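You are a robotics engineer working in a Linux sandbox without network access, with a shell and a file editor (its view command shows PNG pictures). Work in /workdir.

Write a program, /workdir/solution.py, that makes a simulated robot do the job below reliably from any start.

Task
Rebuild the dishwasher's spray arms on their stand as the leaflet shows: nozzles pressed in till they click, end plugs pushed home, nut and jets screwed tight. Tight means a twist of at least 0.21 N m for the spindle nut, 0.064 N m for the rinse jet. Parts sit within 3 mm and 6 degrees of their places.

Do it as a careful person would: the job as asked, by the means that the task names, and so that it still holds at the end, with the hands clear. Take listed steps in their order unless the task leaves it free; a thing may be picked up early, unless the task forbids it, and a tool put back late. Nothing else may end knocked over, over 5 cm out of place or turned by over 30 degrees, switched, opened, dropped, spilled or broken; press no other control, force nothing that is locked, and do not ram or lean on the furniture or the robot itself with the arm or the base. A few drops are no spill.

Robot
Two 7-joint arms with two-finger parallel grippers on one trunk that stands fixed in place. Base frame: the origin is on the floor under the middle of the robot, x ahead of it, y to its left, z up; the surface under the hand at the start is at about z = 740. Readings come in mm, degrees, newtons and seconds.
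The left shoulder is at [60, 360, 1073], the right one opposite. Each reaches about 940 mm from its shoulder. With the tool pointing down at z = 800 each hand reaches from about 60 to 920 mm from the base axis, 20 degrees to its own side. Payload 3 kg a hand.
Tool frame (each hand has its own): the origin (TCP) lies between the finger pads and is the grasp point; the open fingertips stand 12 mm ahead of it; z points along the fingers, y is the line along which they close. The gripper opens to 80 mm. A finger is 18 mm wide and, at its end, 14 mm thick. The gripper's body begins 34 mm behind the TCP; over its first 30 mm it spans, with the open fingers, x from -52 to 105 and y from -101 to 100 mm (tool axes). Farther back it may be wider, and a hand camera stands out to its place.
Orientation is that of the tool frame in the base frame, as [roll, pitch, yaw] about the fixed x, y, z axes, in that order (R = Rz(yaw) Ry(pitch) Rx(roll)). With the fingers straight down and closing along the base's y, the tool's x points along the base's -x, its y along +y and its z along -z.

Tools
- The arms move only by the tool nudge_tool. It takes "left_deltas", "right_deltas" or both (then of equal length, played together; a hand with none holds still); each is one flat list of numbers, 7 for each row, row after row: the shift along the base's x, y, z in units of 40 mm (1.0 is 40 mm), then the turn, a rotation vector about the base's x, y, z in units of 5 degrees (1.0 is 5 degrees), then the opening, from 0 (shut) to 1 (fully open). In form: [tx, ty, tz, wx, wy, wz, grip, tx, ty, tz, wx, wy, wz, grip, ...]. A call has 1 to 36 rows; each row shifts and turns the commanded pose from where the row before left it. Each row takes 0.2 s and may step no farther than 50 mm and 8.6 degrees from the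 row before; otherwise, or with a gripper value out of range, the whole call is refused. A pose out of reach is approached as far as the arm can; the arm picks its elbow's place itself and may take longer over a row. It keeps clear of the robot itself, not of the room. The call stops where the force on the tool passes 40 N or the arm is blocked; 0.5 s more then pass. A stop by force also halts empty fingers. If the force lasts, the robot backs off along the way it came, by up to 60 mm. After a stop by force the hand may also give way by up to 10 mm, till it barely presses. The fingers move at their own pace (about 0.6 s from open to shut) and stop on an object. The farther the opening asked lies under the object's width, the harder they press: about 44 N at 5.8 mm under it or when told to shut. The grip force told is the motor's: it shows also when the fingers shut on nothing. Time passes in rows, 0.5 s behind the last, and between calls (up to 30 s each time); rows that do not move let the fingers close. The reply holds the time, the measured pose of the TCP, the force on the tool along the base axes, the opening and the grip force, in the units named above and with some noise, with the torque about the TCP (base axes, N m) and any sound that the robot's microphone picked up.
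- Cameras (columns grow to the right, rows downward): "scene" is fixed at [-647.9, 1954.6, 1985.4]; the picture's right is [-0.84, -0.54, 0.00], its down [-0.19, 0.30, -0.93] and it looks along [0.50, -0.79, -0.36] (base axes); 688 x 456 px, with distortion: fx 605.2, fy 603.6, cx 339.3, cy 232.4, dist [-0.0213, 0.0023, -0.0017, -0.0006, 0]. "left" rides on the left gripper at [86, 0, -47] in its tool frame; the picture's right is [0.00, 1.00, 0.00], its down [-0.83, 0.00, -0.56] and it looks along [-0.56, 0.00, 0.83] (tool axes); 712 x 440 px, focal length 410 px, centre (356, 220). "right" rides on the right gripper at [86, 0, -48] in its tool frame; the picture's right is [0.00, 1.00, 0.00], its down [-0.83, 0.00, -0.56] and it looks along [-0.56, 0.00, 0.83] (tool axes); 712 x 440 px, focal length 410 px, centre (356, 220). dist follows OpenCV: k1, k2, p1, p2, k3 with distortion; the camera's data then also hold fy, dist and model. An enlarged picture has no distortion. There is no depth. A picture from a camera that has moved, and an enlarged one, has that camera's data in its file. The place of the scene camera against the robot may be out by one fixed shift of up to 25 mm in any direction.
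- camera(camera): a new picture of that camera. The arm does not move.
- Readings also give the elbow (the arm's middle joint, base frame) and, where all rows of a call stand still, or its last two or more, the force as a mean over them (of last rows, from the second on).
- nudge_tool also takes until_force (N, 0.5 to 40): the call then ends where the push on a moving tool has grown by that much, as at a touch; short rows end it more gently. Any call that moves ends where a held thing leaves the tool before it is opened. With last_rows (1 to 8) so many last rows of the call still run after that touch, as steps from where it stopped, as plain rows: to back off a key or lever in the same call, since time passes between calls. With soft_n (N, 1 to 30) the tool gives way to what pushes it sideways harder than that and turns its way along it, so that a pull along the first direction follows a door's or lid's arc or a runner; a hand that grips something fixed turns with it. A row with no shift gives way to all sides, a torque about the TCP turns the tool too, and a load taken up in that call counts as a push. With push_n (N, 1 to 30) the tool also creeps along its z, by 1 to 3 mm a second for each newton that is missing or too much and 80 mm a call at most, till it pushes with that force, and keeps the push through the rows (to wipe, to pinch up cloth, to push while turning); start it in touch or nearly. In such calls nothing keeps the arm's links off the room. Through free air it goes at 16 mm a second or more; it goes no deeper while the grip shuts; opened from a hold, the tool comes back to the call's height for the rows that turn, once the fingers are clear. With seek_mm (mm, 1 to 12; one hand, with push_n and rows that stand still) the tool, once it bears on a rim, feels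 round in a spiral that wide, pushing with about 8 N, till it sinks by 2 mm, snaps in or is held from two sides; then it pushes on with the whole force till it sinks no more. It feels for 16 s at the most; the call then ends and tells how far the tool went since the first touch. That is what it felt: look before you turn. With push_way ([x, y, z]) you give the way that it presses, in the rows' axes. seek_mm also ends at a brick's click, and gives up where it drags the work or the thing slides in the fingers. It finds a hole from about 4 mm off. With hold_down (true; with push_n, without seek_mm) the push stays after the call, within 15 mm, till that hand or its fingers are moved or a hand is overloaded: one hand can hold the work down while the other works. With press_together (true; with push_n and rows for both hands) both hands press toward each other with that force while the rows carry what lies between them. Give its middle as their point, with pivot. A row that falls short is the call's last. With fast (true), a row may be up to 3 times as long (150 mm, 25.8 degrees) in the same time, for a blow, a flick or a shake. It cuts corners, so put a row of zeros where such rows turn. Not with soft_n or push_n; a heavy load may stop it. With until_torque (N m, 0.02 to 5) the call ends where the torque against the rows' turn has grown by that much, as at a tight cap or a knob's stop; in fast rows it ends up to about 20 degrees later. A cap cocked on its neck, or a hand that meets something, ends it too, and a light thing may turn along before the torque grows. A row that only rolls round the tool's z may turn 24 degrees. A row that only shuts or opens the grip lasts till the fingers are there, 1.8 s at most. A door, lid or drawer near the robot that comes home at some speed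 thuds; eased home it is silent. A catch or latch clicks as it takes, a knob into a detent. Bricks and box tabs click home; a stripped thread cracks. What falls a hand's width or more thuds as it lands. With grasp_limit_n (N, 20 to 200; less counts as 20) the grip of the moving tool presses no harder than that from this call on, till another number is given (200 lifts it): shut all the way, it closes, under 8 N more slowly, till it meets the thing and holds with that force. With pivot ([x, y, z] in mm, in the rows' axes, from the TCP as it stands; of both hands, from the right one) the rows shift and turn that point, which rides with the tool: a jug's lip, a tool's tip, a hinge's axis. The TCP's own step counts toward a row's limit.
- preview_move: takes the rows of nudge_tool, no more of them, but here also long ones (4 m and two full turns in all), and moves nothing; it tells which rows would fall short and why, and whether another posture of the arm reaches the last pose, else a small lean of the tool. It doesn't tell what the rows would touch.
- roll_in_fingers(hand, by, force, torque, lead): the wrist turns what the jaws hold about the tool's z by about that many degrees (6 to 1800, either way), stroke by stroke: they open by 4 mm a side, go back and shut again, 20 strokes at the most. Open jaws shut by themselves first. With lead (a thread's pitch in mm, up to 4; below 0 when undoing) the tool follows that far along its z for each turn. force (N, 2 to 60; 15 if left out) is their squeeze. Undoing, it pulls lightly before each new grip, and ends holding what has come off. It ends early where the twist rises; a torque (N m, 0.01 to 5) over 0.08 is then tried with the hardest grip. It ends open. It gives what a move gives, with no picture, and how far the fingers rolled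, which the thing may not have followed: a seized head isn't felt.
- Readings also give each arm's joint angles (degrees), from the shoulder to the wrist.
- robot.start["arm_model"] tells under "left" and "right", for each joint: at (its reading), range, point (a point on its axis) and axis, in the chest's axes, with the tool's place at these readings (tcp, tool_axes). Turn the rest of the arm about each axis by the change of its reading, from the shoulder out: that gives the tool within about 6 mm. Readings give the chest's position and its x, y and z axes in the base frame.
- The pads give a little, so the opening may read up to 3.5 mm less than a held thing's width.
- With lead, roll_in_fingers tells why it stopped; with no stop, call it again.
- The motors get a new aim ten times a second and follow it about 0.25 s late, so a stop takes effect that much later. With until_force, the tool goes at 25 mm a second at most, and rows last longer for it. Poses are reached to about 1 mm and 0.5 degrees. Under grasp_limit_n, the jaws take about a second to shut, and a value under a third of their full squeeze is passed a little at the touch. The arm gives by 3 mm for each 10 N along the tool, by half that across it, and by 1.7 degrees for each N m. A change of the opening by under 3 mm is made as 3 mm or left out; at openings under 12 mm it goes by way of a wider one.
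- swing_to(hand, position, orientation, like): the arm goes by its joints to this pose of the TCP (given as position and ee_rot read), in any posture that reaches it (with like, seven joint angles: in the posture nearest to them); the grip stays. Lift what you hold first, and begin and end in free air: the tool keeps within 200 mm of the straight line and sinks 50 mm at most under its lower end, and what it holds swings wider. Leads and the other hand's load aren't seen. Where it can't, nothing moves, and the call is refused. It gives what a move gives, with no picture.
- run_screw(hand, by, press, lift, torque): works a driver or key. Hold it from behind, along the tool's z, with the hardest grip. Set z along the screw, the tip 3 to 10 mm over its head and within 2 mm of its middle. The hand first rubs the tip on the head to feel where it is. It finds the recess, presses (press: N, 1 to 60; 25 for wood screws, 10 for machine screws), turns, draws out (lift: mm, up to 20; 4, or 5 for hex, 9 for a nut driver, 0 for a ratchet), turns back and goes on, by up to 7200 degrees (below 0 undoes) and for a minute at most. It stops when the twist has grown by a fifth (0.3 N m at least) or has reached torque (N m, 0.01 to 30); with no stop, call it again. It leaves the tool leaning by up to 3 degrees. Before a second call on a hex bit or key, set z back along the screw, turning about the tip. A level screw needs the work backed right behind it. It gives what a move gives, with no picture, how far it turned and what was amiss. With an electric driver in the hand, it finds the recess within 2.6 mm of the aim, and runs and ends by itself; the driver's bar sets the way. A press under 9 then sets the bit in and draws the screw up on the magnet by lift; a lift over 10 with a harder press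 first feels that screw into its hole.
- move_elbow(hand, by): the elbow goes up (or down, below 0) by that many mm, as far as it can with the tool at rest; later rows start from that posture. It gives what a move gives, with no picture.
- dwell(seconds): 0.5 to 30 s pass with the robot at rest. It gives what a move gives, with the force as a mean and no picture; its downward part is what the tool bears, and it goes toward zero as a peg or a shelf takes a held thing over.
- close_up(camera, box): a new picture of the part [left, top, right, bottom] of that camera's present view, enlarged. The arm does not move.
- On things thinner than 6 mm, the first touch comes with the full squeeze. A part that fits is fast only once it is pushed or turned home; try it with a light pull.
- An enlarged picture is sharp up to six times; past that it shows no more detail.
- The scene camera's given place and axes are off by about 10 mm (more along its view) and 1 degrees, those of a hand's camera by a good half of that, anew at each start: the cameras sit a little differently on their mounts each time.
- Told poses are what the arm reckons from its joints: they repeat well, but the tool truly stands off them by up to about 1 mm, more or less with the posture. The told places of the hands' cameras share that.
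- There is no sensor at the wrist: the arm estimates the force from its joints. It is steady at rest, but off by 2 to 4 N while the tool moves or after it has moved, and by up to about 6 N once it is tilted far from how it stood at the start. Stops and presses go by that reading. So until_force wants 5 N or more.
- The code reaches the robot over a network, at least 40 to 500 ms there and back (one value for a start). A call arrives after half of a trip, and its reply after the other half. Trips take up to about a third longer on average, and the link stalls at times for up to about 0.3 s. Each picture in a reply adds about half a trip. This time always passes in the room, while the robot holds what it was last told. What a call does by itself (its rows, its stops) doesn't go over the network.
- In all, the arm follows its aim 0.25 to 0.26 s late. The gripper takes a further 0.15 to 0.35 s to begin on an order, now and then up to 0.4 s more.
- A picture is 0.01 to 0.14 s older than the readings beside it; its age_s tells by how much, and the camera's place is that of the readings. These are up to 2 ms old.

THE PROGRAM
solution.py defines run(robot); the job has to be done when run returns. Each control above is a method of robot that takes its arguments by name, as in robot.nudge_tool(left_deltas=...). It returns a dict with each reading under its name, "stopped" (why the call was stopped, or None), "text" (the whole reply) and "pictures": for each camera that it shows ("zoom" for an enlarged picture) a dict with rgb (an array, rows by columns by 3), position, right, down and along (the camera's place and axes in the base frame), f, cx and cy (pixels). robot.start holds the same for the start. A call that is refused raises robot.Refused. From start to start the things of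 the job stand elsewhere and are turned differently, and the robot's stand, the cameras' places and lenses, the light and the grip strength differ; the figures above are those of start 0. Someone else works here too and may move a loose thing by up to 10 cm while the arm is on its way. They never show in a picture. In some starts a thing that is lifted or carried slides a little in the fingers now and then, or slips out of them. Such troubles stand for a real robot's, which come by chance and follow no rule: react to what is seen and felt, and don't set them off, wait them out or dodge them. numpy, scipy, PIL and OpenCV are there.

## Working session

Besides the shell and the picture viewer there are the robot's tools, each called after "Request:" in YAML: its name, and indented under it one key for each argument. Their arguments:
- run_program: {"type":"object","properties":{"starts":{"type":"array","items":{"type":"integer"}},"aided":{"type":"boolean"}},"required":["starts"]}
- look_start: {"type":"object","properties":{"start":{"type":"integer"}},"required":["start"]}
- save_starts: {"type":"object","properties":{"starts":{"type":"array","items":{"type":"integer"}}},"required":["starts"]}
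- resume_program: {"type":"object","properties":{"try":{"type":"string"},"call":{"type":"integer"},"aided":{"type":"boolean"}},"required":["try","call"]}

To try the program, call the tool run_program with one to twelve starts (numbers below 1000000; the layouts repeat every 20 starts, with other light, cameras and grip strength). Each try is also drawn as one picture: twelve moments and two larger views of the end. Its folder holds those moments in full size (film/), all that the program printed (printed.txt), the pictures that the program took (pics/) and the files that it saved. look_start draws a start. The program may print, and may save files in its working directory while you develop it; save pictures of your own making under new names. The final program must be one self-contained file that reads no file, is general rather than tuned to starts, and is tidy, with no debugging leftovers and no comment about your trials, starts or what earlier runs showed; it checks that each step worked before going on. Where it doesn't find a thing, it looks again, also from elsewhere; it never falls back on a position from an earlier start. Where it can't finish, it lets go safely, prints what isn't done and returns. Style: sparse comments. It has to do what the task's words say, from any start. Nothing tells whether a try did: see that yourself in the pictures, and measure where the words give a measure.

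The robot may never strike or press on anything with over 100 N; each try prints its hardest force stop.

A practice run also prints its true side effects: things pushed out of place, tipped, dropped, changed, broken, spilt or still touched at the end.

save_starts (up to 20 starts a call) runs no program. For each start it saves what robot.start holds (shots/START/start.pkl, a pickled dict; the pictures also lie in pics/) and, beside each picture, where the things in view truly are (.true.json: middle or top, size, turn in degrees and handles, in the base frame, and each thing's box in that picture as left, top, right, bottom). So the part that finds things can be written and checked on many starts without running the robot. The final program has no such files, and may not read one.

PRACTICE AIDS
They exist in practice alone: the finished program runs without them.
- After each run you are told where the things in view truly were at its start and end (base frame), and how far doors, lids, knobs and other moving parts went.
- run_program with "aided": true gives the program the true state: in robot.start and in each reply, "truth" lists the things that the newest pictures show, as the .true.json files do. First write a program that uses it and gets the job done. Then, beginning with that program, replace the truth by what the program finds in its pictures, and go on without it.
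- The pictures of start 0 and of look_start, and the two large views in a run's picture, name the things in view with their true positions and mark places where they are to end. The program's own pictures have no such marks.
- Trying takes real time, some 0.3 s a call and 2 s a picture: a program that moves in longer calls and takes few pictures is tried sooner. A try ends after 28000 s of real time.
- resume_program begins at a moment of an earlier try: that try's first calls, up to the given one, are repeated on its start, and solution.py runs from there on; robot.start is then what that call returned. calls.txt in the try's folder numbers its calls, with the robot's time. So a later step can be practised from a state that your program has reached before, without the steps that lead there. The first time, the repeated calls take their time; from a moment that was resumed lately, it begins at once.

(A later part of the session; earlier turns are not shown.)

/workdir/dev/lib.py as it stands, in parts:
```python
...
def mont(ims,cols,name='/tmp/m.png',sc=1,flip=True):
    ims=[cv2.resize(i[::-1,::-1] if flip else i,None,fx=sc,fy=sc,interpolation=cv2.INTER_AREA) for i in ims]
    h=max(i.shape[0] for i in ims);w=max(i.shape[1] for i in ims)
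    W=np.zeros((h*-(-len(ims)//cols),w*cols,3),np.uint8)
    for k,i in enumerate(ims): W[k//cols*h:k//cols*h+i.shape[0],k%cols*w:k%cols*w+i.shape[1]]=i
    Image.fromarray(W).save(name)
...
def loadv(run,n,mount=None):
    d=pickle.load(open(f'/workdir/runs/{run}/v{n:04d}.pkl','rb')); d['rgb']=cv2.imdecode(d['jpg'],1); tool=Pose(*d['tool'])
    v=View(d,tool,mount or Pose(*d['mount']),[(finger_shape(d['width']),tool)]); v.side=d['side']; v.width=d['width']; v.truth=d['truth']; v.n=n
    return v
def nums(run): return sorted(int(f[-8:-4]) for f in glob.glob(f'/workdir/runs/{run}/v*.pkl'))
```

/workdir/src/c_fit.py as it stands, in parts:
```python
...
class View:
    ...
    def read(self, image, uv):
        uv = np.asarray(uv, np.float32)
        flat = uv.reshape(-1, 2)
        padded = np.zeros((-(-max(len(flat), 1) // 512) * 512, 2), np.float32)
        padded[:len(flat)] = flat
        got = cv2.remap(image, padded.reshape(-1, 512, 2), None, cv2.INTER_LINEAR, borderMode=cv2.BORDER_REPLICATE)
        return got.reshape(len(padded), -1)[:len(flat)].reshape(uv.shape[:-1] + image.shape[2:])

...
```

```bash
cd /workdir && cat src/c_fit.py src/d_arm.py
```

```text
# ---------------------------------------------------------------- pictures

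class View:
    """A picture with the pose of its camera, and the things that may stand in the way."""

    def __init__(self, picture, tool, mount, blockers=()):
        self.rgb = np.asarray(picture['rgb'], np.uint8)
        self.f, self.centre = picture['f'], vec(picture['cx'], picture['cy']) - 0.5
        self.size = vec(*self.rgb.shape[1::-1])
        self.tool, self.camera, self.blockers = tool, tool @ mount, list(blockers)
        self.tone = cv2.GaussianBlur(np.log(self.rgb.astype(np.float32) + 25), (0, 0), 0.9)
        self._slopes = None

    def project(self, points):
        q = (np.asarray(points) - self.camera.p) @ self.camera.R
        return self.centre + self.f * q[..., :2] / np.maximum(q[..., 2:], 1.0)

    def inside(self, uv, border=3):
        return np.all((uv >= border) & (uv < self.size - border), -1)

    def at_height(self, uv, z):
        d = (np.asarray(uv, float) - self.centre) / self.f @ self.camera.R[:, :2].T + self.camera.R[:, 2]
        return self.camera.p + d * ((z - self.camera.p[2]) / np.minimum(d[..., 2:], -0.05))

    def scale(self, point):
        """Pixels for each mm at that point."""
        return self.f / max((point - self.camera.p) @ self.camera.R[:, 2], 1.0)

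    def shows(self, points, blockers=()):
        seen = self.inside(self.project(points))
        for shape, pose in self.blockers + list(blockers):
            back = pose.inv()
            seen &= ~shape.hides(back(self.camera.p), back(points))
        return seen

    def read(self, image, uv):
        uv = np.asarray(uv, np.float32)
        flat = uv.reshape(-1, 2)
        padded = np.zeros((-(-max(len(flat), 1) // 512) * 512, 2), np.float32)
        padded[:len(flat)] = flat
        got = cv2.remap(image, padded.reshape(-1, 512, 2), None, cv2.INTER_LINEAR, borderMode=cv2.BORDER_REPLICATE)
        return got.reshape(len(padded), -1)[:len(flat)].reshape(uv.shape[:-1] + image.shape[2:])

    def slopes(self, blur):
        """Edge directions as doubled angles, so that both polarities count alike."""
        if self._slopes is None:
            smooth = cv2.GaussianBlur(self.tone, (0, 0), 0.7)
            gx, gy = (cv2.Sobel(smooth, cv2.CV_32F, *d, scale=1 / 8) for d in ((1, 0), (0, 1)))
            xx, yy, xy = (gx * gx).mean(2), (gy * gy).mean(2), (gx * gy).mean(2)
            self._slopes = np.dstack([xx - yy, 2 * xy]) / (xx + yy + 0.015 ** 2)[..., None]
        return cv2.GaussianBlur(self._slopes, (0, 0), blur) * np.float32(np.hypot(1, blur / 2))

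    def outline(self, shape, pose, blockers=(), spacing=6.0):
        """The shape's visible edge points and tangents, in its own frame."""
        points, tangents = shape.edges(pose.inv()(self.camera.p), spacing / self.scale(pose.p))
        seen = self.shows(pose(points), blockers)
        return points[seen], tangents[seen]

    def normals(self, points, tangents):
        uv = self.project(points)
        along = unit(self.project(points + 0.1 * tangents) - uv)
        return uv, along[..., ::-1] * vec(-1, 1)

    def nearest_edges(self, uv, normal, reach):
        """For each point the offset along its normal to the likeliest edge, and that edge's strength."""
        span = int(np.ceil(2.2 * reach)) + 2
        steps = np.arange(-span, span + 1)
        line = uv[:, None] + steps[:, None] * normal[:, None]
        side = normal[:, None, ::-1] * vec(1, -1)
        profile = sum(self.read(self.tone, line + k * side) for k in (-2, 0, 2)) / 3
        slope = np.sqrt(np.mean((profile[:, 2:] - profile[:, :-2]) ** 2, 2)) / 2
        left, mid, right = slope[:, :-2], slope[:, 1:-1], slope[:, 2:]
        steps = steps[2:-2]
        strength = mid / (mid + 0.015) * ((mid >= left) & (mid > right) & (mid > 0.005))
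        best = np.argmax(strength * np.exp(-0.5 * (steps / reach) ** 2), 1)
        left, mid, right, strength = (a[np.arange(len(uv)), best] for a in (left, mid, right, strength))
        return steps[best] + 0.5 * (right - left) / np.maximum(2 * mid - left - right, 1e-6) * (strength > 0), strength


class Match:
    """Edge points of a shape, paired with the picture's edges."""

    def __init__(self, view, shape, pose, reach, blockers=()):
        self.view, self.reach = view, reach
        self.points, tangents = view.outline(shape, pose, blockers)
        uv, self.normal = view.normals(pose(self.points), tangents @ pose.R.T)
        self.offset, self.strength = view.nearest_edges(uv, self.normal, reach)
        self.uv = uv + self.offset[:, None] * self.normal
        self.weight = np.sqrt(self.strength)

    def misses(self, pose):
        return np.sum((self.view.project(pose(self.points)) - self.uv) * self.normal, 1)

    def agreement(self, tolerance):
        return self.strength * np.exp(-0.5 * (self.offset / tolerance) ** 2)


def slide(views, shape, pose, offsets, yaws=(0,), grain=1.0, blockers=()):
    """Scores the shape's edges at every shift and yaw; gives an array, yaws by shifts."""
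    score, count = np.zeros((len(yaws), len(offsets))), np.zeros((len(yaws), 1))
    for view in views:
        scale = view.scale(pose.p)
        field = view.slopes(max(0.7, 0.6 * grain * scale))
        for k, yaw in enumerate(yaws):
            turned = Pose(pose.p, rz(yaw) @ pose.R)
            points, tangents = view.outline(shape, turned, blockers, max(5.0, 1.5 * grain * scale))
            points, tangents = (a[::1 + len(a) // 160] for a in (points, tangents))
            if len(points):
                _, n = view.normals(turned(points), tangents @ turned.R.T)
                doubled = np.c_[n[:, 0] ** 2 - n[:, 1] ** 2, 2 * n[:, 0] * n[:, 1]]
                uv = view.project(turned(points) + offsets[:, None])
                score[k] += np.sum(np.sum(view.read(field, uv) * doubled, 2) * view.inside(uv), 1)
                count[k] += len(points)
    return score / np.maximum(count, 8)


def grid(spans, step, axes=np.eye(3)):
    ticks = [np.arange(-round(s / step), round(s / step) + 1) * step for s in spans]
    return np.stack(np.meshgrid(*ticks), -1).reshape(-1, 3) @ axes.T


def fit(views, shape, pose, slack, reach=1.0, blockers=(), axes=np.eye(3)):
    """Draws a pose onto the pictures' edges. slack is its leeway in mm and degrees along axes.

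    Gives the pose and a quality from 0 to 1."""
    basis = np.kron(np.eye(2), axes) * np.asarray(slack, float)
    x = np.zeros(6)
    for share in (1.0, 0.7, 0.45, 0.3, 0.2, 0.15):
        now = pose.nudged(basis @ x)
        matches = [Match(v, shape, now, max(1.3, reach * share * v.scale(now.p)), blockers) for v in views]
        if sum(len(m.points) for m in matches) < 8:
            return pose, 0.0
        weight = np.concatenate([m.weight / m.reach for m in matches])

        def misses(y):
            return np.concatenate([m.misses(pose.nudged(basis @ y)) for m in matches])

        reaches = np.concatenate([np.full(len(m.points), m.reach) for m in matches])
        for _ in range(3):
            r = misses(x)
            J = np.column_stack([(misses(x + 0.01 * e) - r) / 0.01 if s else 0 * r for e, s in zip(np.eye(6), slack)])
            w = (weight / (1 + (r / reaches) ** 2)) ** 2 / 4
            x = x - np.linalg.solve(J.T @ (J * w[:, None]) + np.eye(6), J.T @ (w * r) + x)
    pose = pose.nudged(basis @ x)
    return pose, quality(views, shape, pose, blockers)


def quality(views, shape, pose, blockers=()):
    scores = []
    for view in views:
        tolerance = max(1.0, 0.25 * view.scale(pose.p))
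        scores += list(Match(view, shape, pose, tolerance, blockers).agreement(tolerance))
    return float(np.sum(scores) / max(len(scores), 20))


def home_in(views, shape, pose, spans, grain, yaw_span=0.0, blockers=(), axes=np.eye(3), down_to=0.8):
    """Searches the shifts (and yaws) round a pose, from coarse to fine."""
    spans = np.asarray(spans, float)
    while True:
        step = np.degrees(grain / shape.radius)
        yaws = np.arange(-round(yaw_span / step), round(yaw_span / step) + 1) * step
        offsets = grid(spans, grain, axes)
        score = slide(views, shape, pose, offsets, yaws, grain, blockers)
        k, j = np.unravel_index(score.argmax(), score.shape)
        pose = Pose(pose.p + offsets[j], rz(yaws[k]) @ pose.R)
        if grain <= down_to:
            return pose
        spans, yaw_span, grain = np.minimum(spans, 1.5 * grain), min(yaw_span, step), grain / 2
# ---------------------------------------------------------------- the arms

class Trouble(Exception):
    """A step didn't go as planned."""


def stance(yaw, pitch=0.0):
    """Tool axes: fingers down, the camera behind; a positive pitch lowers the camera."""
    return rz(yaw) @ ry(pitch) @ DOWN


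def lean_and_yaw(R):
    lean = swing(-EZ, R[:, 2])
    return turn_of(lean), heading((lean.T @ R @ DOWN)[:, 0])


def straight(a, b, step, step_angle=7.5):
    gap = a.gap(b)
    n = max(1, int(np.ceil(max(norm(gap[:3]) / step, norm(gap[3:]) / step_angle))))
    return [a.toward(b, (k + 1) / n) for k in range(n)]


class Arm:
    def __init__(self, robot, side):
        self.robot, self.side, self.sign = robot, side, 1 if side == 'left' else -1
        model, chest = robot.start['arm_model'][side], vec(*robot.start['chest position'])
        self.rest, self.limits = vec(*model['at']), np.array(model['range'], float)
        self.pivots, self.axes = np.array(model['point']) + chest, unit(model['axis'])
        self.note(robot.start)
        self.rest_pose = self.aim = self.pose
        self.opening, self.mount = 80.0, MOUNT
        self.load = None

    def note(self, reply):
        self.reply = reply
        angles = reply[self.side + '_ee_rot']
        self.pose = Pose(reply[self.side + '_position'], Rotation.from_euler('xyz', angles, degrees=True).as_matrix())
        self.width = reply[self.side + '_width']
        self.force = vec(*reply[self.side + '_wrist_force'])
        self.joints = vec(*reply[self.side + '_joint angles'])
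        return reply

    def bearing(self, p):
        return heading(p - self.pivots[0])

    def solve(self, poses):
        """Joint angles for the poses, and the room that is left to the limits (degrees; below 0: out of reach)."""
        goal_p, goal_R = np.array([t.p for t in poses]), np.array([t.R for t in poses])
        q = np.tile(self.rest, (len(poses), 1))
        swivel = np.array([self.bearing(p) for p in goal_p]) - self.bearing(self.rest_pose.p)
        yaws = np.array([lean_and_yaw(R)[1] for R in goal_R]) - lean_and_yaw(self.rest_pose.R)[1]
        q[:, 0] += swivel * np.sign(self.axes[0, 2])
        q[:, 6] += (yaws - swivel) * np.sign(self.axes[6, 2])
        middle = self.limits[6].mean()
        for _ in range(30):
            R, p, axes, pivots = np.tile(np.eye(3), (len(q), 1, 1)), np.zeros((len(q), 3)), [], []
            for axis, pivot, dq in zip(self.axes, self.pivots, (q - self.rest).T):
                axes.append(R @ axis)
                pivots.append(R @ pivot + p)
                R = R @ turn(np.outer(dq, axis))
                p = pivots[-1] - R @ pivot
            p, R = R @ self.rest_pose.p + p, R @ self.rest_pose.R
            miss = np.c_[(goal_p - p) / 300, np.radians(turn_of(goal_R @ R.transpose(0, 2, 1)))]
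            J = np.stack([np.c_[np.cross(a, p - c) / 300, a] for a, c in zip(axes, pivots)], 2)
            dq = np.degrees(np.einsum('nij,ni->nj', J, np.linalg.solve(
                J @ J.transpose(0, 2, 1) + 0.002 * np.eye(6), miss[..., None])[..., 0]))
            q += dq / np.maximum(1, np.abs(dq).max(1, keepdims=True) / 15)
        q[:, 6] = middle + wrap(q[:, 6] - middle)
        room = np.minimum(q - self.limits[:, 0], self.limits[:, 1] - q).min(1)
        room = np.minimum(room, q[:, 3] - 33)
        return q, np.where(np.linalg.norm(miss, axis=1) < 0.004, room, -99)

    def glide(self, a, b, step=40.0):
        """Poses from a to b that turn the wrist the way round that its last joint allows."""
        (lean_a, yaw_a), (lean_b, yaw_b) = lean_and_yaw(a.R), lean_and_yaw(b.R)
        q = self.solve([a, b])[0]
        last = self.joints[6] if norm(a.gap(self.pose)[3:]) < 5 and norm(a.p[:2] - self.pose.p[:2]) < 60 else q[0, 6]
        needed = (q[1, 6] - last) * np.sign(self.axes[6, 2]) + self.bearing(b.p) - self.bearing(a.p)
        spin = needed + wrap(yaw_b - yaw_a - needed)
        n = max(1, int(np.ceil(max(norm(b.p - a.p) / step, (abs(spin) + 0.6 * norm(lean_b - lean_a)) / 7.5,
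                                   np.hypot(spin, norm(lean_b - lean_a)) / 7))))
        return [Pose(a.p + t * (b.p - a.p), turn(lean_a + t * (lean_b - lean_a)) @ stance(yaw_a + t * spin))
                for t in (np.arange(n) + 1) / n]

    def rows(self, poses):
        gaps = [a.gap(b) for a, b in zip([self.aim] + poses, poses)]
        return [float(x) for g in gaps for x in (*g[:3] / 40, *g[3:] / 5, self.opening / 80)]

    def can(self, poses):
        reply = self.robot.preview_move(**{self.side + '_deltas': self.rows(poses)})
        return self.side + ' hand would fall short' not in reply

    def play(self, poses, **options):
        """Runs through the poses, one for each row. Gives the reason if it was stopped."""
        for k in range(0, len(poses), 36):
            part = poses[k:k + 36]
            stopped = self.note(self.robot.nudge_tool(**{self.side + '_deltas': self.rows(part)}, **options))['stopped']
            self.aim = self.pose if stopped else part[-1]
            if stopped:
                return stopped

    def fly(self, poses, settle=2):
        """A move through free air; the aim is kept in step with where the tool gets to."""
        stopped = self.play(poses + poses[-1:] * settle)
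        gap = self.aim.gap(self.pose)
        astray = max(norm(gap[:3]) / 2, norm(gap[3:]))
        self.aim = self.aim.toward(self.pose, 1.0 if astray > 1 else 0.4)
        if stopped or astray > 5:
            raise Trouble(f'the {self.side} arm did not get through ({stopped or "out of reach"})')

    def move(self, goal, step=30.0, within=None):
        self.fly(straight(self.aim, goal, step))
        for _ in range(3):
            gap = self.pose.gap(goal)
            if within is None or max(norm(gap[:3]), norm(gap[3:])) < within:
                break
            self.fly([self.aim.nudged(gap)])

    def set_jaws(self, opening, **options):
        self.opening = float(np.clip(opening, 0, 80))
        self.play([self.aim] * 2, **options)

    def look(self, points=None):
        """A picture from the hand's camera; with points, an enlarged one of them."""
        camera, box = self.pose @ self.mount, None
        if points is not None:
            q = camera.inv()(points)
            uv = np.clip(vec(356, 220) + 410 * q[:, :2] / np.maximum(q[:, 2:], 10), 0, (712, 440))
            half = vec(356, 220) * np.clip(np.max((np.ptp(uv, axis=0) + 12) / (712, 440)), 1 / 6, 1)
            middle = np.clip((uv.min(0) + uv.max(0)) / 2, half, (712, 440) - half)
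            box = [int(x) for x in (*middle - half, *middle + half)] if half[0] < 320 else None
        if box:
            picture = self.robot.close_up(camera=self.side, box=box)['pictures']['zoom']
        else:
            picture = self.robot.camera(camera=self.side)['pictures'][self.side]
        axes = Rotation.from_matrix(np.column_stack([picture[k] for k in ('right', 'down', 'along')])).as_matrix()
        tool = Pose(self.pose.p, axes @ MOUNT.R.T)
        return View(picture, tool, self.mount, [(finger_shape(self.width), tool)])
```

```bash
cd /workdir && cat dev/build.sh dev/hooks.py dev/lib.py dev/m_survey.py dev/t1.py
```

```text
#!/bin/bash
# build.sh main.py : src + hooks + main
cd /workdir; (for f in src/*.py; do cat $f; echo; echo; done; cat dev/hooks.py; cat $1) > solution.py; python3 -m py_compile solution.py
# ---- dev hooks
import pickle, time, os, traceback
np.set_printoptions(suppress=True, linewidth=220, precision=2)
LOG = open('log.txt', 'w') if not os.environ.get('OFFLINE') else None
STATE = dict(n=0, t=0, views=0, truth=None)
def log(*a):
    print(f"[{STATE['n']} {STATE['t']:.0f}s]", *a, file=LOG, flush=True)
def ps(P):
    return f"{np.round(P.p,1)} z{np.round(P.R[:,2],3)} yaw {P.yaw:.1f}"
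class Spy:
    def __init__(s, r): s.r = r; s.start = r.start; s.Refused = r.Refused
    def __getattr__(s, name):
        def call(**k):
            STATE['n'] += 1
            r = getattr(s.r, name)(**k)
            STATE['t'] = r.get('time', STATE['t']); STATE['truth'] = r.get('truth', STATE['truth'])
            if name not in ('camera', 'close_up'):
                hs = [h for h in ('left', 'right') if h + '_deltas' in k or k.get('hand') == h]
                extra = [l for l in r['text'].split('\n') if not l.startswith(('left_', 'right_', 'chest', 'time', 'left joints', 'right joints'))]
                log('  .', name, {a: (len(b) // 7 if a.endswith('deltas') else b) for a, b in k.items()},
                    *[f"{r[h+'_position']} {r[h+'_ee_rot']} F{r[h+'_wrist_force']} T{r[h+'_wrist_torque']} w{r[h+'_width']} g{r[h+'_grasp_force']} q{[round(x) for x in r[h+'_joint angles']]}" for h in hs if h + '_position' in r], *extra)
            return r
        return call
_look = Arm.look
def look(self, points=None):
    v = _look(self, points)
    v.n = STATE['n']; v.side = self.side; v.width = self.width
    if LOG: pickle.dump(dict(side=self.side, jpg=cv2.imencode('.jpg', v.rgb, [cv2.IMWRITE_JPEG_QUALITY, 97])[1], f=v.f, cx=v.centre[0] + .5, cy=v.centre[1] + .5, tool=(v.tool.p, v.tool.R), mount=(self.mount.p, self.mount.R), width=self.width, truth=STATE['truth']), open(f'v{v.n:04d}.pkl', 'wb'))
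    return v
Arm.look = look
import glob,pickle,json,sys,os,time
import numpy as np, cv2
from PIL import Image
np.set_printoptions(suppress=True,linewidth=220,precision=2)
for f in sorted(glob.glob('/workdir/src/*.py')): exec(compile(open(f).read(),f,'exec'))
def draw(view,items,sc=1,blockers=()):
    im=cv2.resize(view.rgb,None,fx=sc,fy=sc,interpolation=cv2.INTER_CUBIC).copy()
    for shape,pose in items:
        P,T=view.outline(shape,pose,blockers,spacing=4)
        for u in view.project(pose(P)):
            cv2.circle(im,tuple(int(round(x*16)) for x in (u+.5)*sc-.5),12,(0,255,255) if 1 else 0,-1,cv2.LINE_AA,4)
    return im
def mont(ims,cols,name='/tmp/m.png',sc=1,flip=True):
    ims=[cv2.resize(i[::-1,::-1] if flip else i,None,fx=sc,fy=sc,interpolation=cv2.INTER_AREA) for i in ims]
    h=max(i.shape[0] for i in ims);w=max(i.shape[1] for i in ims)
    W=np.zeros((h*-(-len(ims)//cols),w*cols,3),np.uint8)
    for k,i in enumerate(ims): W[k//cols*h:k//cols*h+i.shape[0],k%cols*w:k%cols*w+i.shape[1]]=i
    Image.fromarray(W).save(name)
from scipy.spatial import cKDTree
def told(pic):
    C=np.array([pic['right'],pic['down'],pic['along']]).T
    return Pose(pic['position'],Rotation.from_matrix(C).as_matrix())@MOUNT.inv()
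def tune(make,params,free,obs,reaches=(1.5,1,.6,.4,.3),slack=(5,5,5,2,2,2),blockers=()):
    """obs: list of [views, pose]; refits poses and params in turn-free joint ICP"""
    params=dict(params)
    for reach in reaches:
        S=make(**params); J=[];R=[];W=[]
        n=len(free); N=n+6*len(obs)
        Ss=[make(**{**params,k:params[k]+.05}) for k in free]
        for i,(views,pose) in enumerate(obs):
            for v in views:
                m=Match(v,S,pose,max(1.3,reach*v.scale(pose.p)),blockers)
                if len(m.points)==0: continue
                j=np.zeros((len(m.points),N)); r=m.misses(pose)
                for a,e in enumerate(np.eye(6)): j[:,n+6*i+a]=(m.misses(pose.nudged(.01*e))-r)/.01
                uv=v.project(pose(m.points))
                for a,s2 in enumerate(Ss):
                    P,T=v.outline(s2,pose,blockers); u2,n2=v.normals(pose(P),T@pose.R.T)
                    d,k=cKDTree(np.c_[P]).query(m.points)
                    j[:,a]=np.where(d<.15,np.sum((u2[k]-uv)*m.normal,1)/.05,0)
                J.append(j);R.append(r);W.append((m.weight/m.reach/(1+(r/m.reach)**2))**2)
        J=np.vstack(J);R=np.concatenate(R);W=np.concatenate(W)
        pr=np.r_[np.ones(n)/4,np.tile(1/np.maximum(np.array(slack,float),1e-3)**2,len(obs))]
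        H=J.T@(J*W[:,None])+np.diag(pr); x=-np.linalg.solve(H,J.T@(W*R))
        for a,k in enumerate(free): params[k]+=x[a]
        for i,o in enumerate(obs): o[1]=o[1].nudged(x[n+6*i:n+6*i+6])
    sd=np.sqrt(np.diag(np.linalg.inv(H)))
    print({k:(round(float(params[k]),2),round(float(sd[a]),2)) for a,k in enumerate(free)})
    return params
def loadv(run,n,mount=None):
    d=pickle.load(open(f'/workdir/runs/{run}/v{n:04d}.pkl','rb')); d['rgb']=cv2.imdecode(d['jpg'],1); tool=Pose(*d['tool'])
    v=View(d,tool,mount or Pose(*d['mount']),[(finger_shape(d['width']),tool)]); v.side=d['side']; v.width=d['width']; v.truth=d['truth']; v.n=n
    return v
def nums(run): return sorted(int(f[-8:-4]) for f in glob.glob(f'/workdir/runs/{run}/v*.pkl'))
def run(robot):
    robot=Spy(robot)
    arms=[Arm(robot,'right'),Arm(robot,'left')]
    def park(a): a.fly(a.glide(a.aim,Pose((400,a.sign*480,1050),stance(0))))
    for a in arms: a.move(Pose((*a.aim.p[:2],1060),a.aim.R))
    park(arms[1])
    for a in arms:
        for x,y,p in((520,380,25),(630,360,8),(600,110,8),(510,110,25)):
            a.fly(a.glide(a.aim,Pose((x,a.sign*y,1060),stance(0,p)))); v=a.look()
            log(a.solve([a.pose]))
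        S=np.array([t for t in STATE['truth'] if t['name']=='spray arm stand'][0]['centre']); S[2]=765
        for yaw,pitch,dist in((0,10,290),(-65,0,240),(65,0,240),(0,-15,260)):
            R=stance(a.bearing(S)+yaw,pitch); cam=R@MOUNT.R
            T=Pose(S-dist*cam[:,2]-R@MOUNT.p,R); log(a.solve([T]))
            try: a.fly(a.glide(a.aim,T))
            except Trouble as e: log(e)
            a.look()
        a.move(a.aim.shifted(EZ*120)); park(a)
    r,l=arms
    r.fly(r.glide(r.aim,Pose((500,-100,1050),stance(0))))
    l.fly(l.glide(l.aim,Pose((500,200,1100),stance(-90,-55.8))))
    l.look(np.array([[380,-100,1030],[580,-100,1150.]]))
exec(open('/workdir/dev/lib.py').read())
def stand(t=8,bz=28,br=20,sr=5,top=106,cx=100,seat=32,cw=10,cl=52,ear=42,ew=4.4,fil=1,f2=.6,pb=0):
    s=Shape().box((260,110,t-pb),pb,fillet=fil,edges='tb')
    s.lathe([(br,t),(br,bz-.5),(br-.5,bz)],faint=[2]).lathe([(sr,bz),(sr,top-.7),(sr-.7,top)],faint=[0,1])
    for k in(-1,1):
        s.box((cw,cl,seat-t),t,(k*cx,0),edges='s',fillet=f2)
        for j in(-1,1):
            s.box((cw,ew,ear-seat),seat,(k*cx,j*(cl/2-ew/2)),edges='t',fillet=f2)
            s.line((k*cx+j*(cw/2-f2),-17,seat-f2),(k*cx+j*(cw/2-f2),17,seat-f2),j*EX,EZ,f2)
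            s.line((k*cx+j*cw/2,-23,t),(k*cx+j*cw/2,23,t))
    return s
def bundle(vs,poses,S,focal=False,show=True):
    P0=poses[0]; x=np.zeros(13)
    ms=[Match(v,S,p,1.5) for v,p in zip(vs,poses)]
    def res(x):
        P=P0.nudged(np.r_[x[6:12]]); M=MOUNT.nudged(x[:6]); out=[]
        for m in ms:
            m.view.camera=m.view.tool@M; m.view.f=409.8*(1+x[12]/100*focal)
            out.append(m.misses(P)*m.weight)
        return np.concatenate(out+[x*.01])
    r=least_squares(res,x,loss='soft_l1',f_scale=.5); x=r.x; res(x)
    P=P0.nudged(x[6:12])
    per=[P.gap(fit([v],S,P,[3,3,3,1e-3,1e-3,1e-3],1)[0])[:3] for v in vs]
    if show: print('mount',x[:6],'f',x[12].round(2),'P',P.p,turn_of(P.R@rz(-P.yaw)),round(P.yaw,2),'rms',np.sqrt(np.mean(r.fun**2)).round(2),'per',np.abs(per).max(0))
    for v in vs: v.f=409.8
    return MOUNT.nudged(x[:6]),P
if __name__=='__main__':
    obs=[];ims=[];S=stand();groups=[]
    for st,x,y,yaw in((0,547,-85,-95),(2,674,-88,174),(3,484,77,81),(6,595,-25,9)):
      O=pickle.load(open(f'/workdir/runs/005_start{st}/calib.pkl','rb'))
      for h in('right','left'):
        oo=[o for o in O if o['kind']=='stand' and o['hand']==h]
        vs=[View(o['pic'],told(o['pic']),MOUNT) for o in oo]
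        P=Pose([x,y,740],rz(yaw)); g=[]
        for v in vs:
            p=home_in([v],S,P,(20,20,24),4,1.5)
            p,q=fit([v],S,p,[3,3,3,1,1,1],1.5)
            obs.append([[v],p]); g.append(obs[-1])
        groups.append((st,h,oo,g))
    par=dict(t=8,bz=28,br=20,sr=5,top=106,cx=100,seat=32,cw=10,cl=52,ear=42,ew=4.4,fil=1,f2=.6,pb=0)
    par=tune(stand,par,[k for k in par if k not in('t','f2')],obs,reaches=(2,2,1.5,1,1,.6,.6,.6))
    S=stand(**par)
    for st,h,oo,g in groups:
        print(st,h); vs=[o[0][0] for o in g]; ps=[o[1] for o in g]
        def reset(alt):
            for v,o in zip(vs,oo):
                v.tool=told(o['pic']); v.camera=v.tool@MOUNT
        reset(0); bundle(vs,ps,S); reset(0); bundle(vs,ps,S,True); reset(0)
        for v,o in zip(vs,oo): v.tool=Pose(o['last'][h+'_position'],v.tool.R)
        bundle(vs,ps,S)
```

```bash
cd /workdir && cat runs/006_start3/log.txt | cut -c1-330 | head -60; ls runs/006_start3
```

```text
[1 1s]   . nudge_tool {'right_deltas': 3} [407.1, -54.6, 1059.8] [180.0, 0.0, -180.0] F[-1.0, 0.7, -2.1] T[-0.09, -0.07, -0.04] w79.9 g0.1 q[35, -14, 6, 136, 2, 58, 40]
[2 3s]   . nudge_tool {'left_deltas': 4} [564.1, 306.3, 1059.9] [-180.0, 0.0, 180.0] F[-1.2, 1.8, -1.2] T[-0.28, -0.14, -0.25] w79.9 g0.0 q[5, -6, 1, 128, 0, 59, 6]
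[3 5s]   . nudge_tool {'left_deltas': 8} [398.9, 480.6, 1049.9] [-180.0, 0.0, 180.0] F[0.9, 0.8, -1.1] T[-0.1, 0.02, -0.3] w79.9 g0.1 q[-7, -33, -12, 153, -8, 59, -13]
[4 8s]   . nudge_tool {'right_deltas': 11} [520.5, -380.2, 1060.4] [-180.0, -25.2, -179.9] F[-1.4, -1.2, -0.7] T[0.12, -0.06, 0.1] w79.9 g0.1 q[16, 1, -18, 116, -1, 88, -2]
[5 8s] (array([[ -8.82,   1.38,   6.79, 115.74,  -1.05,  88.06,  -1.81]]), array([58.26]))
[6 9s]   . nudge_tool {'right_deltas': 5} [630.2, -359.9, 1060.0] [179.9, -8.1, -179.9] F[0.0, 0.2, -1.6] T[0.01, -0.02, 0.19] w79.9 g0.0 q[16, 9, -17, 107, 3, 72, -2]
[7 9s] (array([[ -6.29,   9.09,   6.66, 107.03,  -0.96,  72.03,   0.65]]), array([66.97]))
[8 12s]   . nudge_tool {'right_deltas': 9} [600.3, -110.1, 1059.5] [180.0, -8.0, 179.9] F[-1.6, 1.0, -1.0] T[-0.1, -0.07, 0.17] w79.9 g0.1 q[28, 13, -5, 102, 4, 72, 22]
[9 12s] (array([[ 18.54,  13.01,   5.82, 101.9 ,   2.08,  72.44,  23.65]]), array([68.9]))
[10 14s]   . nudge_tool {'right_deltas': 5} [509.5, -110.1, 1060.0] [-179.9, -24.9, 179.9] F[-2.7, 0.0, -0.7] T[0.04, -0.02, -0.03] w79.9 g0.1 q[28, 9, -3, 107, 11, 88, 22]
[11 14s] (array([[ 22.45,   8.64,   2.78, 106.87,   9.9 ,  87.31,  22.9 ]]), array([67.13]))
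[11 14s] (array([[ 39.55,  15.06,   6.7 , 112.78,  -1.9 ,  62.26,   1.37]]), array([61.22]))
[12 16s]   . nudge_tool {'right_deltas': 10} [454.2, 46.1, 968.6] [-179.8, -9.9, -134.1] F[0.6, 1.3, -1.9] T[-0.09, 0.07, -0.03] w79.9 g0.0 q[43, 15, 4, 113, -1, 62, 1]
[13 16s] (array([[ 44.04,  18.67,   6.36, 118.18,  -2.97,  43.28,  71.39]]), array([47.61]))
[14 19s]   . nudge_tool {'right_deltas': 12} [437.7, 92.5, 915.7] [-179.9, 0.1, 161.1] F[-1.9, 0.5, -1.4] T[0.01, -0.16, 0.04] w79.9 g0.0 q[52, 19, -2, 118, 1, 43, 69]
[15 19s] (array([[ 35.35,  18.64,   6.35, 118.23,  -2.95,  43.27, -67.32]]), array([55.77]))
[16 24s]   . nudge_tool {'right_deltas': 21} [502.8, 30.2, 916.8] [179.8, 0.1, -69.3] F[-0.4, -1.1, -1.2] T[0.14, -0.1, 0.02] w79.9 g0.1 q[29, 19, 13, 118, -6, 44, -65]
[17 24s] (array([[ 39.43,   4.55,   6.2 , 145.87,  -1.63,  14.6 ,   1.23]]), array([28.13]))
[18 27s]   . nudge_tool {'right_deltas': 12} [413.6, 3.1, 911.4] [179.8, 14.9, -134.2] F[-0.8, 0.5, 0.0] T[-0.07, 0.12, 0.06] w79.9 g0.0 q[37, 4, 8, 146, -1, 15, 1]
[20 29s]   . nudge_tool {'right_deltas': 6} [413.1, 2.6, 1031.0] [179.8, 14.9, -134.2] F[0.6, -1.7, 2.1] T[0.24, 0.07, 0.15] w79.9 g0.0 q[37, -10, 9, 141, 3, 34, -2]
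[21 33s]   . nudge_tool {'right_deltas': 15} [400.4, -480.8, 1050.1] [-180.0, -0.1, -179.8] F[-0.4, -0.8, -0.4] T[-0.02, 0.05, -0.04] w79.9 g0.0 q[1, -34, -20, 153, -13, 60, -9]
[22 34s]   . nudge_tool {'left_deltas': 6} [520.5, 379.9, 1059.3] [-179.9, -25.1, -180.0] F[-0.9, 0.4, -2.2] T[-0.27, -0.2, -0.13] w79.9 g0.1 q[1, 1, -3, 116, -1, 88, -2]
[23 34s] (array([[ -3.67,   1.36,   1.52, 115.93,  -0.82,  87.82,  -1.87]]), array([58.07]))
[24 36s]   . nudge_tool {'left_deltas': 5} [629.8, 360.3, 1060.2] [180.0, -8.1, -179.8] F[0.0, 0.3, 0.0] T[-0.22, -0.02, -0.1] w79.9 g0.1 q[2, 9, -2, 107, 0, 72, 0]
[25 36s] (array([[ -1.34,   8.96,   1.33, 107.12,  -0.17,  72.05,   0.29]]), array([66.88]))
[26 39s]   . nudge_tool {'left_deltas': 9} [600.1, 109.6, 1060.1] [180.0, -8.1, -179.8] F[-1.5, 0.8, -2.3] T[-0.26, -0.15, -0.1] w79.9 g0.0 q[16, 13, 9, 102, 2, 73, 24]
[27 39s] (array([[ 23.12,  12.95,   0.8 , 101.82,   3.3 ,  72.68,  22.95]]), array([68.82]))
[28 40s]   . nudge_tool {'left_deltas': 5} [509.9, 110.1, 1060.2] [179.9, -25.0, 179.8] F[1.2, 0.7, -2.0] T[-0.08, 0.08, -0.06] w79.9 g0.0 q[16, 9, 10, 107, 9, 87, 23]
[29 40s] (array([[ 25.89,   8.75,  -0.92, 106.68,  10.28,  87.62,  22.24]]), array([67.32]))
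[29 40s] (array([[ 32.37,  -0.48,   1.3 , 133.67,   0.03,  56.83,  -0.04]]), array([40.33]))
[30 43s]   . nudge_tool {'left_deltas': 8} [448.2, 100.5, 967.8] [-179.9, -9.9, 146.0] F[-1.7, -0.8, -2.9] T[0.06, -0.29, -0.17] w79.9 g0.1 q[19, -1, 14, 134, 0, 57, 0]
[31 43s] (array([[ 27.17,   4.61,   1.3 , 138.64,  -0.19,  36.78, -70.07]]), array([35.36]))
[32 46s]   . nudge_tool {'left_deltas': 12} [491.3, 126.3, 916.4] [-179.9, 0.2, 81.3] F[0.0, -1.0, 0.2] T[-0.16, -0.18, -0.14] w79.9 g0.0 q[15, 5, 13, 139, -1, 37, -69]
[33 46s] (array([[ 37.6 ,   4.5 ,   1.31, 138.81,  -0.13,  36.69,  70.33]]), array([35.19]))
[34 51s]   . nudge_tool {'left_deltas': 21} [441.6, 51.6, 916.1] [179.9, 0.0, -148.8] F[0.7, 0.5, -1.2] T[0.0, -0.08, -0.21] w79.9 g0.1 q[27, 5, 12, 139, -2, 37, 71]
[35 51s] (array([[ 32.7 ,  -9.66,   1.17, 163.91,   0.94,  10.78,  -0.71]]), array([10.09]))
[36 54s]   . nudge_tool {'left_deltas': 12} [399.7, 133.5, 910.8] [-179.8, 14.9, 146.4] F[0.1, -0.3, -1.6] T[0.14, -0.17, -0.17] w79.9 g0.2 q[30, -10, 5, 164, 4, 11, -3]
[38 56s]   . nudge_tool {'left_deltas': 6} [399.2, 134.0, 1030.7] [179.9, 15.1, 146.4] F[0.7, -1.2, -2.9] T[0.09, 0.02, -0.2] w79.9 g0.0 q[29, -29, 5, 158, 4, 35, -3]
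[39 59s]   . nudge_tool {'left_deltas': 11} [400.0, 480.5, 1049.5] [-179.8, 0.0, 179.9] F[0.5, 0.1, -1.5] T[-0.04, -0.22, -0.09] w79.9 g0.0 q[0, -34, -18, 153, -12, 60, -10]
[40 62s]   . nudge_tool {'right_deltas': 12} [500.5, -100.0, 1050.5] [-179.9, 0.0, -179.8] F[-0.5, 0.6, 0.2] T[0.04, 0.01, -0.01] w79.9 g0.0 q[22, -5, 8, 127, 1, 58, 30]
[41 66s]   . nudge_tool {'left_deltas': 19} [501.1, 199.1, 1100.9] [179.9, 55.6, 90.1] F[-0.2, -0.7, 0.9] T[-0.05, 0.01, -0.16] w79.9 g0.0 q[60, -26, -52, 141, 44, 54, -107]
calls.txt
film
film.png
log.txt
pics
printed.txt
solution.py
v0005.pkl
v0007.pkl
v0009.pkl
v0011.pkl
v0013.pkl
v0015.pkl
v0017.pkl
v0019.pkl
v0023.pkl
v0025.pkl
v0027.pkl
v0029.pkl
v0031.pkl
v0033.pkl
v0035.pkl
v0037.pkl
v0042.pkl
```

```bash
cd /workdir && cat > /tmp/a.py <<'E'
exec(open('/workdir/dev/lib.py').read())
run='006_start3'
vs=[loadv(run,n) for n in nums(run)]
mont([v.rgb for v in vs[:16]],4,sc=.62)
for t in vs[3].truth: print(t)
E
python3 /tmp/a.py
```

```text
{'name': 'spray arm stand', 'centre': [484.0, 77.0, 793.0], 'size': [260.0, 110.0, 107.0], 'yaw': 81.0, 'tilt': 0, 'foot_top_z': [740.0, 847.0]}
{'name': 'bearing bush', 'centre': [418.0, -165.0, 769.0], 'size': [32.0, 32.0, 18.0], 'yaw': -99.0, 'tilt': 0, 'foot_top_z': [760.0, 778.0]}
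{'name': 'steel wash arm', 'centre': [530.0, 418.0, 774.0], 'size': [290.0, 36.0, 28.0], 'yaw': 1.0, 'tilt': 0, 'foot_top_z': [760.0, 788.0]}
{'name': 'square coupling', 'centre': [412.0, -232.0, 775.0], 'size': [32.0, 32.0, 30.0], 'yaw': -99.0, 'tilt': 0, 'foot_top_z': [760.0, 790.0]}
{'name': 'steel rinse arm', 'centre': [510.0, -315.0, 768.0], 'size': [32.0, 220.0, 16.0], 'yaw': -99.0, 'tilt': 0, 'foot_top_z': [760.0, 776.0]}
{'name': 'thrust ring', 'centre': [482.0, -176.0, 764.0], 'size': [28.0, 28.0, 8.0], 'yaw': -99.0, 'tilt': 0, 'foot_top_z': [760.0, 768.0]}
{'name': 'arm end plug', 'centre': [591.0, 305.0, 775.0], 'size': [30.0, 36.0, 18.0], 'yaw': -93.0, 'tilt': 90, 'foot_top_z': [760.0, 790.0]}
{'name': 'arm end plug', 'centre': [659.0, 306.0, 775.0], 'size': [30.0, 36.0, 18.0], 'yaw': -93.0, 'tilt': 90, 'foot_top_z': [760.0, 790.0]}
{'name': 'spindle nut', 'centre': [562.0, -250.0, 768.0], 'size': [32.0, 32.0, 16.0], 'yaw': -99.0, 'tilt': 0, 'foot_top_z': [760.0, 776.0]}
{'name': 'blue wash nozzle', 'centre': [421.0, 347.0, 763.0], 'size': [17.0, 17.0, 21.0], 'yaw': -89.0, 'tilt': 0, 'foot_top_z': [753.0, 774.0]}
{'name': 'blue wash nozzle', 'centre': [518.0, 477.0, 748.0], 'size': [17.0, 17.0, 21.0], 'yaw': -22.0, 'tilt': 90, 'foot_top_z': [740.0, 757.0]}
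{'name': 'blue wash nozzle', 'centre': [476.0, 288.0, 763.0], 'size': [17.0, 17.0, 21.0], 'yaw': -89.0, 'tilt': 0, 'foot_top_z': [753.0, 774.0]}
{'name': 'blue wash nozzle', 'centre': [531.0, 288.0, 763.0], 'size': [17.0, 17.0, 21.0], 'yaw': -89.0, 'tilt': 0, 'foot_top_z': [753.0, 774.0]}
{'name': 'red wash nozzle', 'centre': [421.0, 287.0, 763.0], 'size': [17.0, 17.0, 21.0], 'yaw': -89.0, 'tilt': 0, 'foot_top_z': [753.0, 774.0]}
{'name': 'red wash nozzle', 'centre': [362.0, 345.0, 748.0], 'size': [17.0, 17.0, 21.0], 'yaw': -132.0, 'tilt': 90, 'foot_top_z': [740.0, 757.0]}
{'name': 'rinse jet', 'centre': [650.0, -204.0, 765.0], 'size': [15.0, 17.0, 22.0], 'yaw': -99.0, 'tilt': 0, 'foot_top_z': [754.0, 776.0]}
```

View /tmp/m.png

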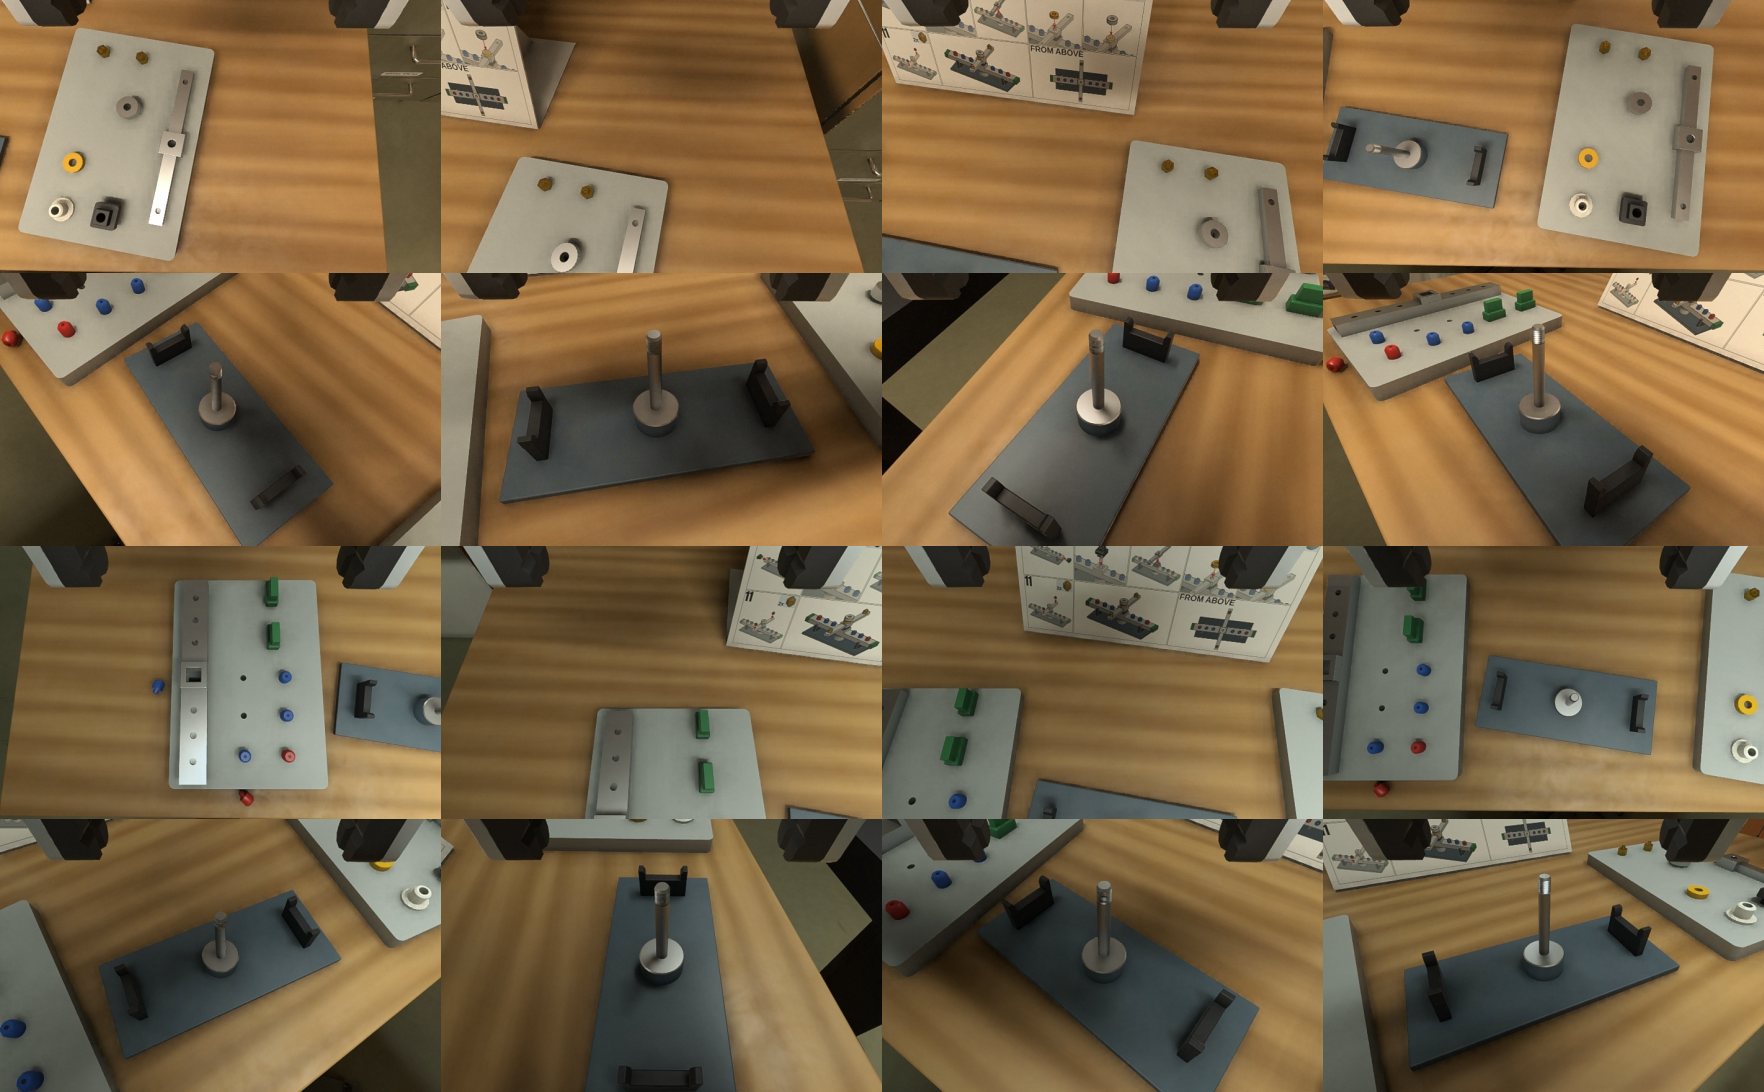

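```bash
cd /workdir && cat > /tmp/a.py <<'E'
exec(open('/workdir/dev/lib.py').read())
ims=[]
for st in (3,0,2,5):
    run=f'006_start{st}'
    v=loadv(run,nums(run)[-1]); ims.append(v.rgb)
mont(ims,2,sc=1)
E
python3 /tmp/a.py; ls pics start0/pics runs/002_start0/pics | head -60
```

```text
pics:

runs/002_start0/pics:
000_left.json
000_left.png
000_right.json
000_right.png
000_scene.json
000_scene.png
003_right.json
003_right.png
004_zoom.json
004_zoom.png
005_zoom.json
005_zoom.png
006_zoom.json
006_zoom.png
007_zoom.json
007_zoom.png
009_zoom.json
009_zoom.png
010_zoom.json
010_zoom.png
011_zoom.json
011_zoom.png
012_zoom.json
012_zoom.png
013_zoom.json
013_zoom.png

start0/pics:
000_left.json
000_left.png
000_right.json
000_right.png
000_scene.json
000_scene.png
```

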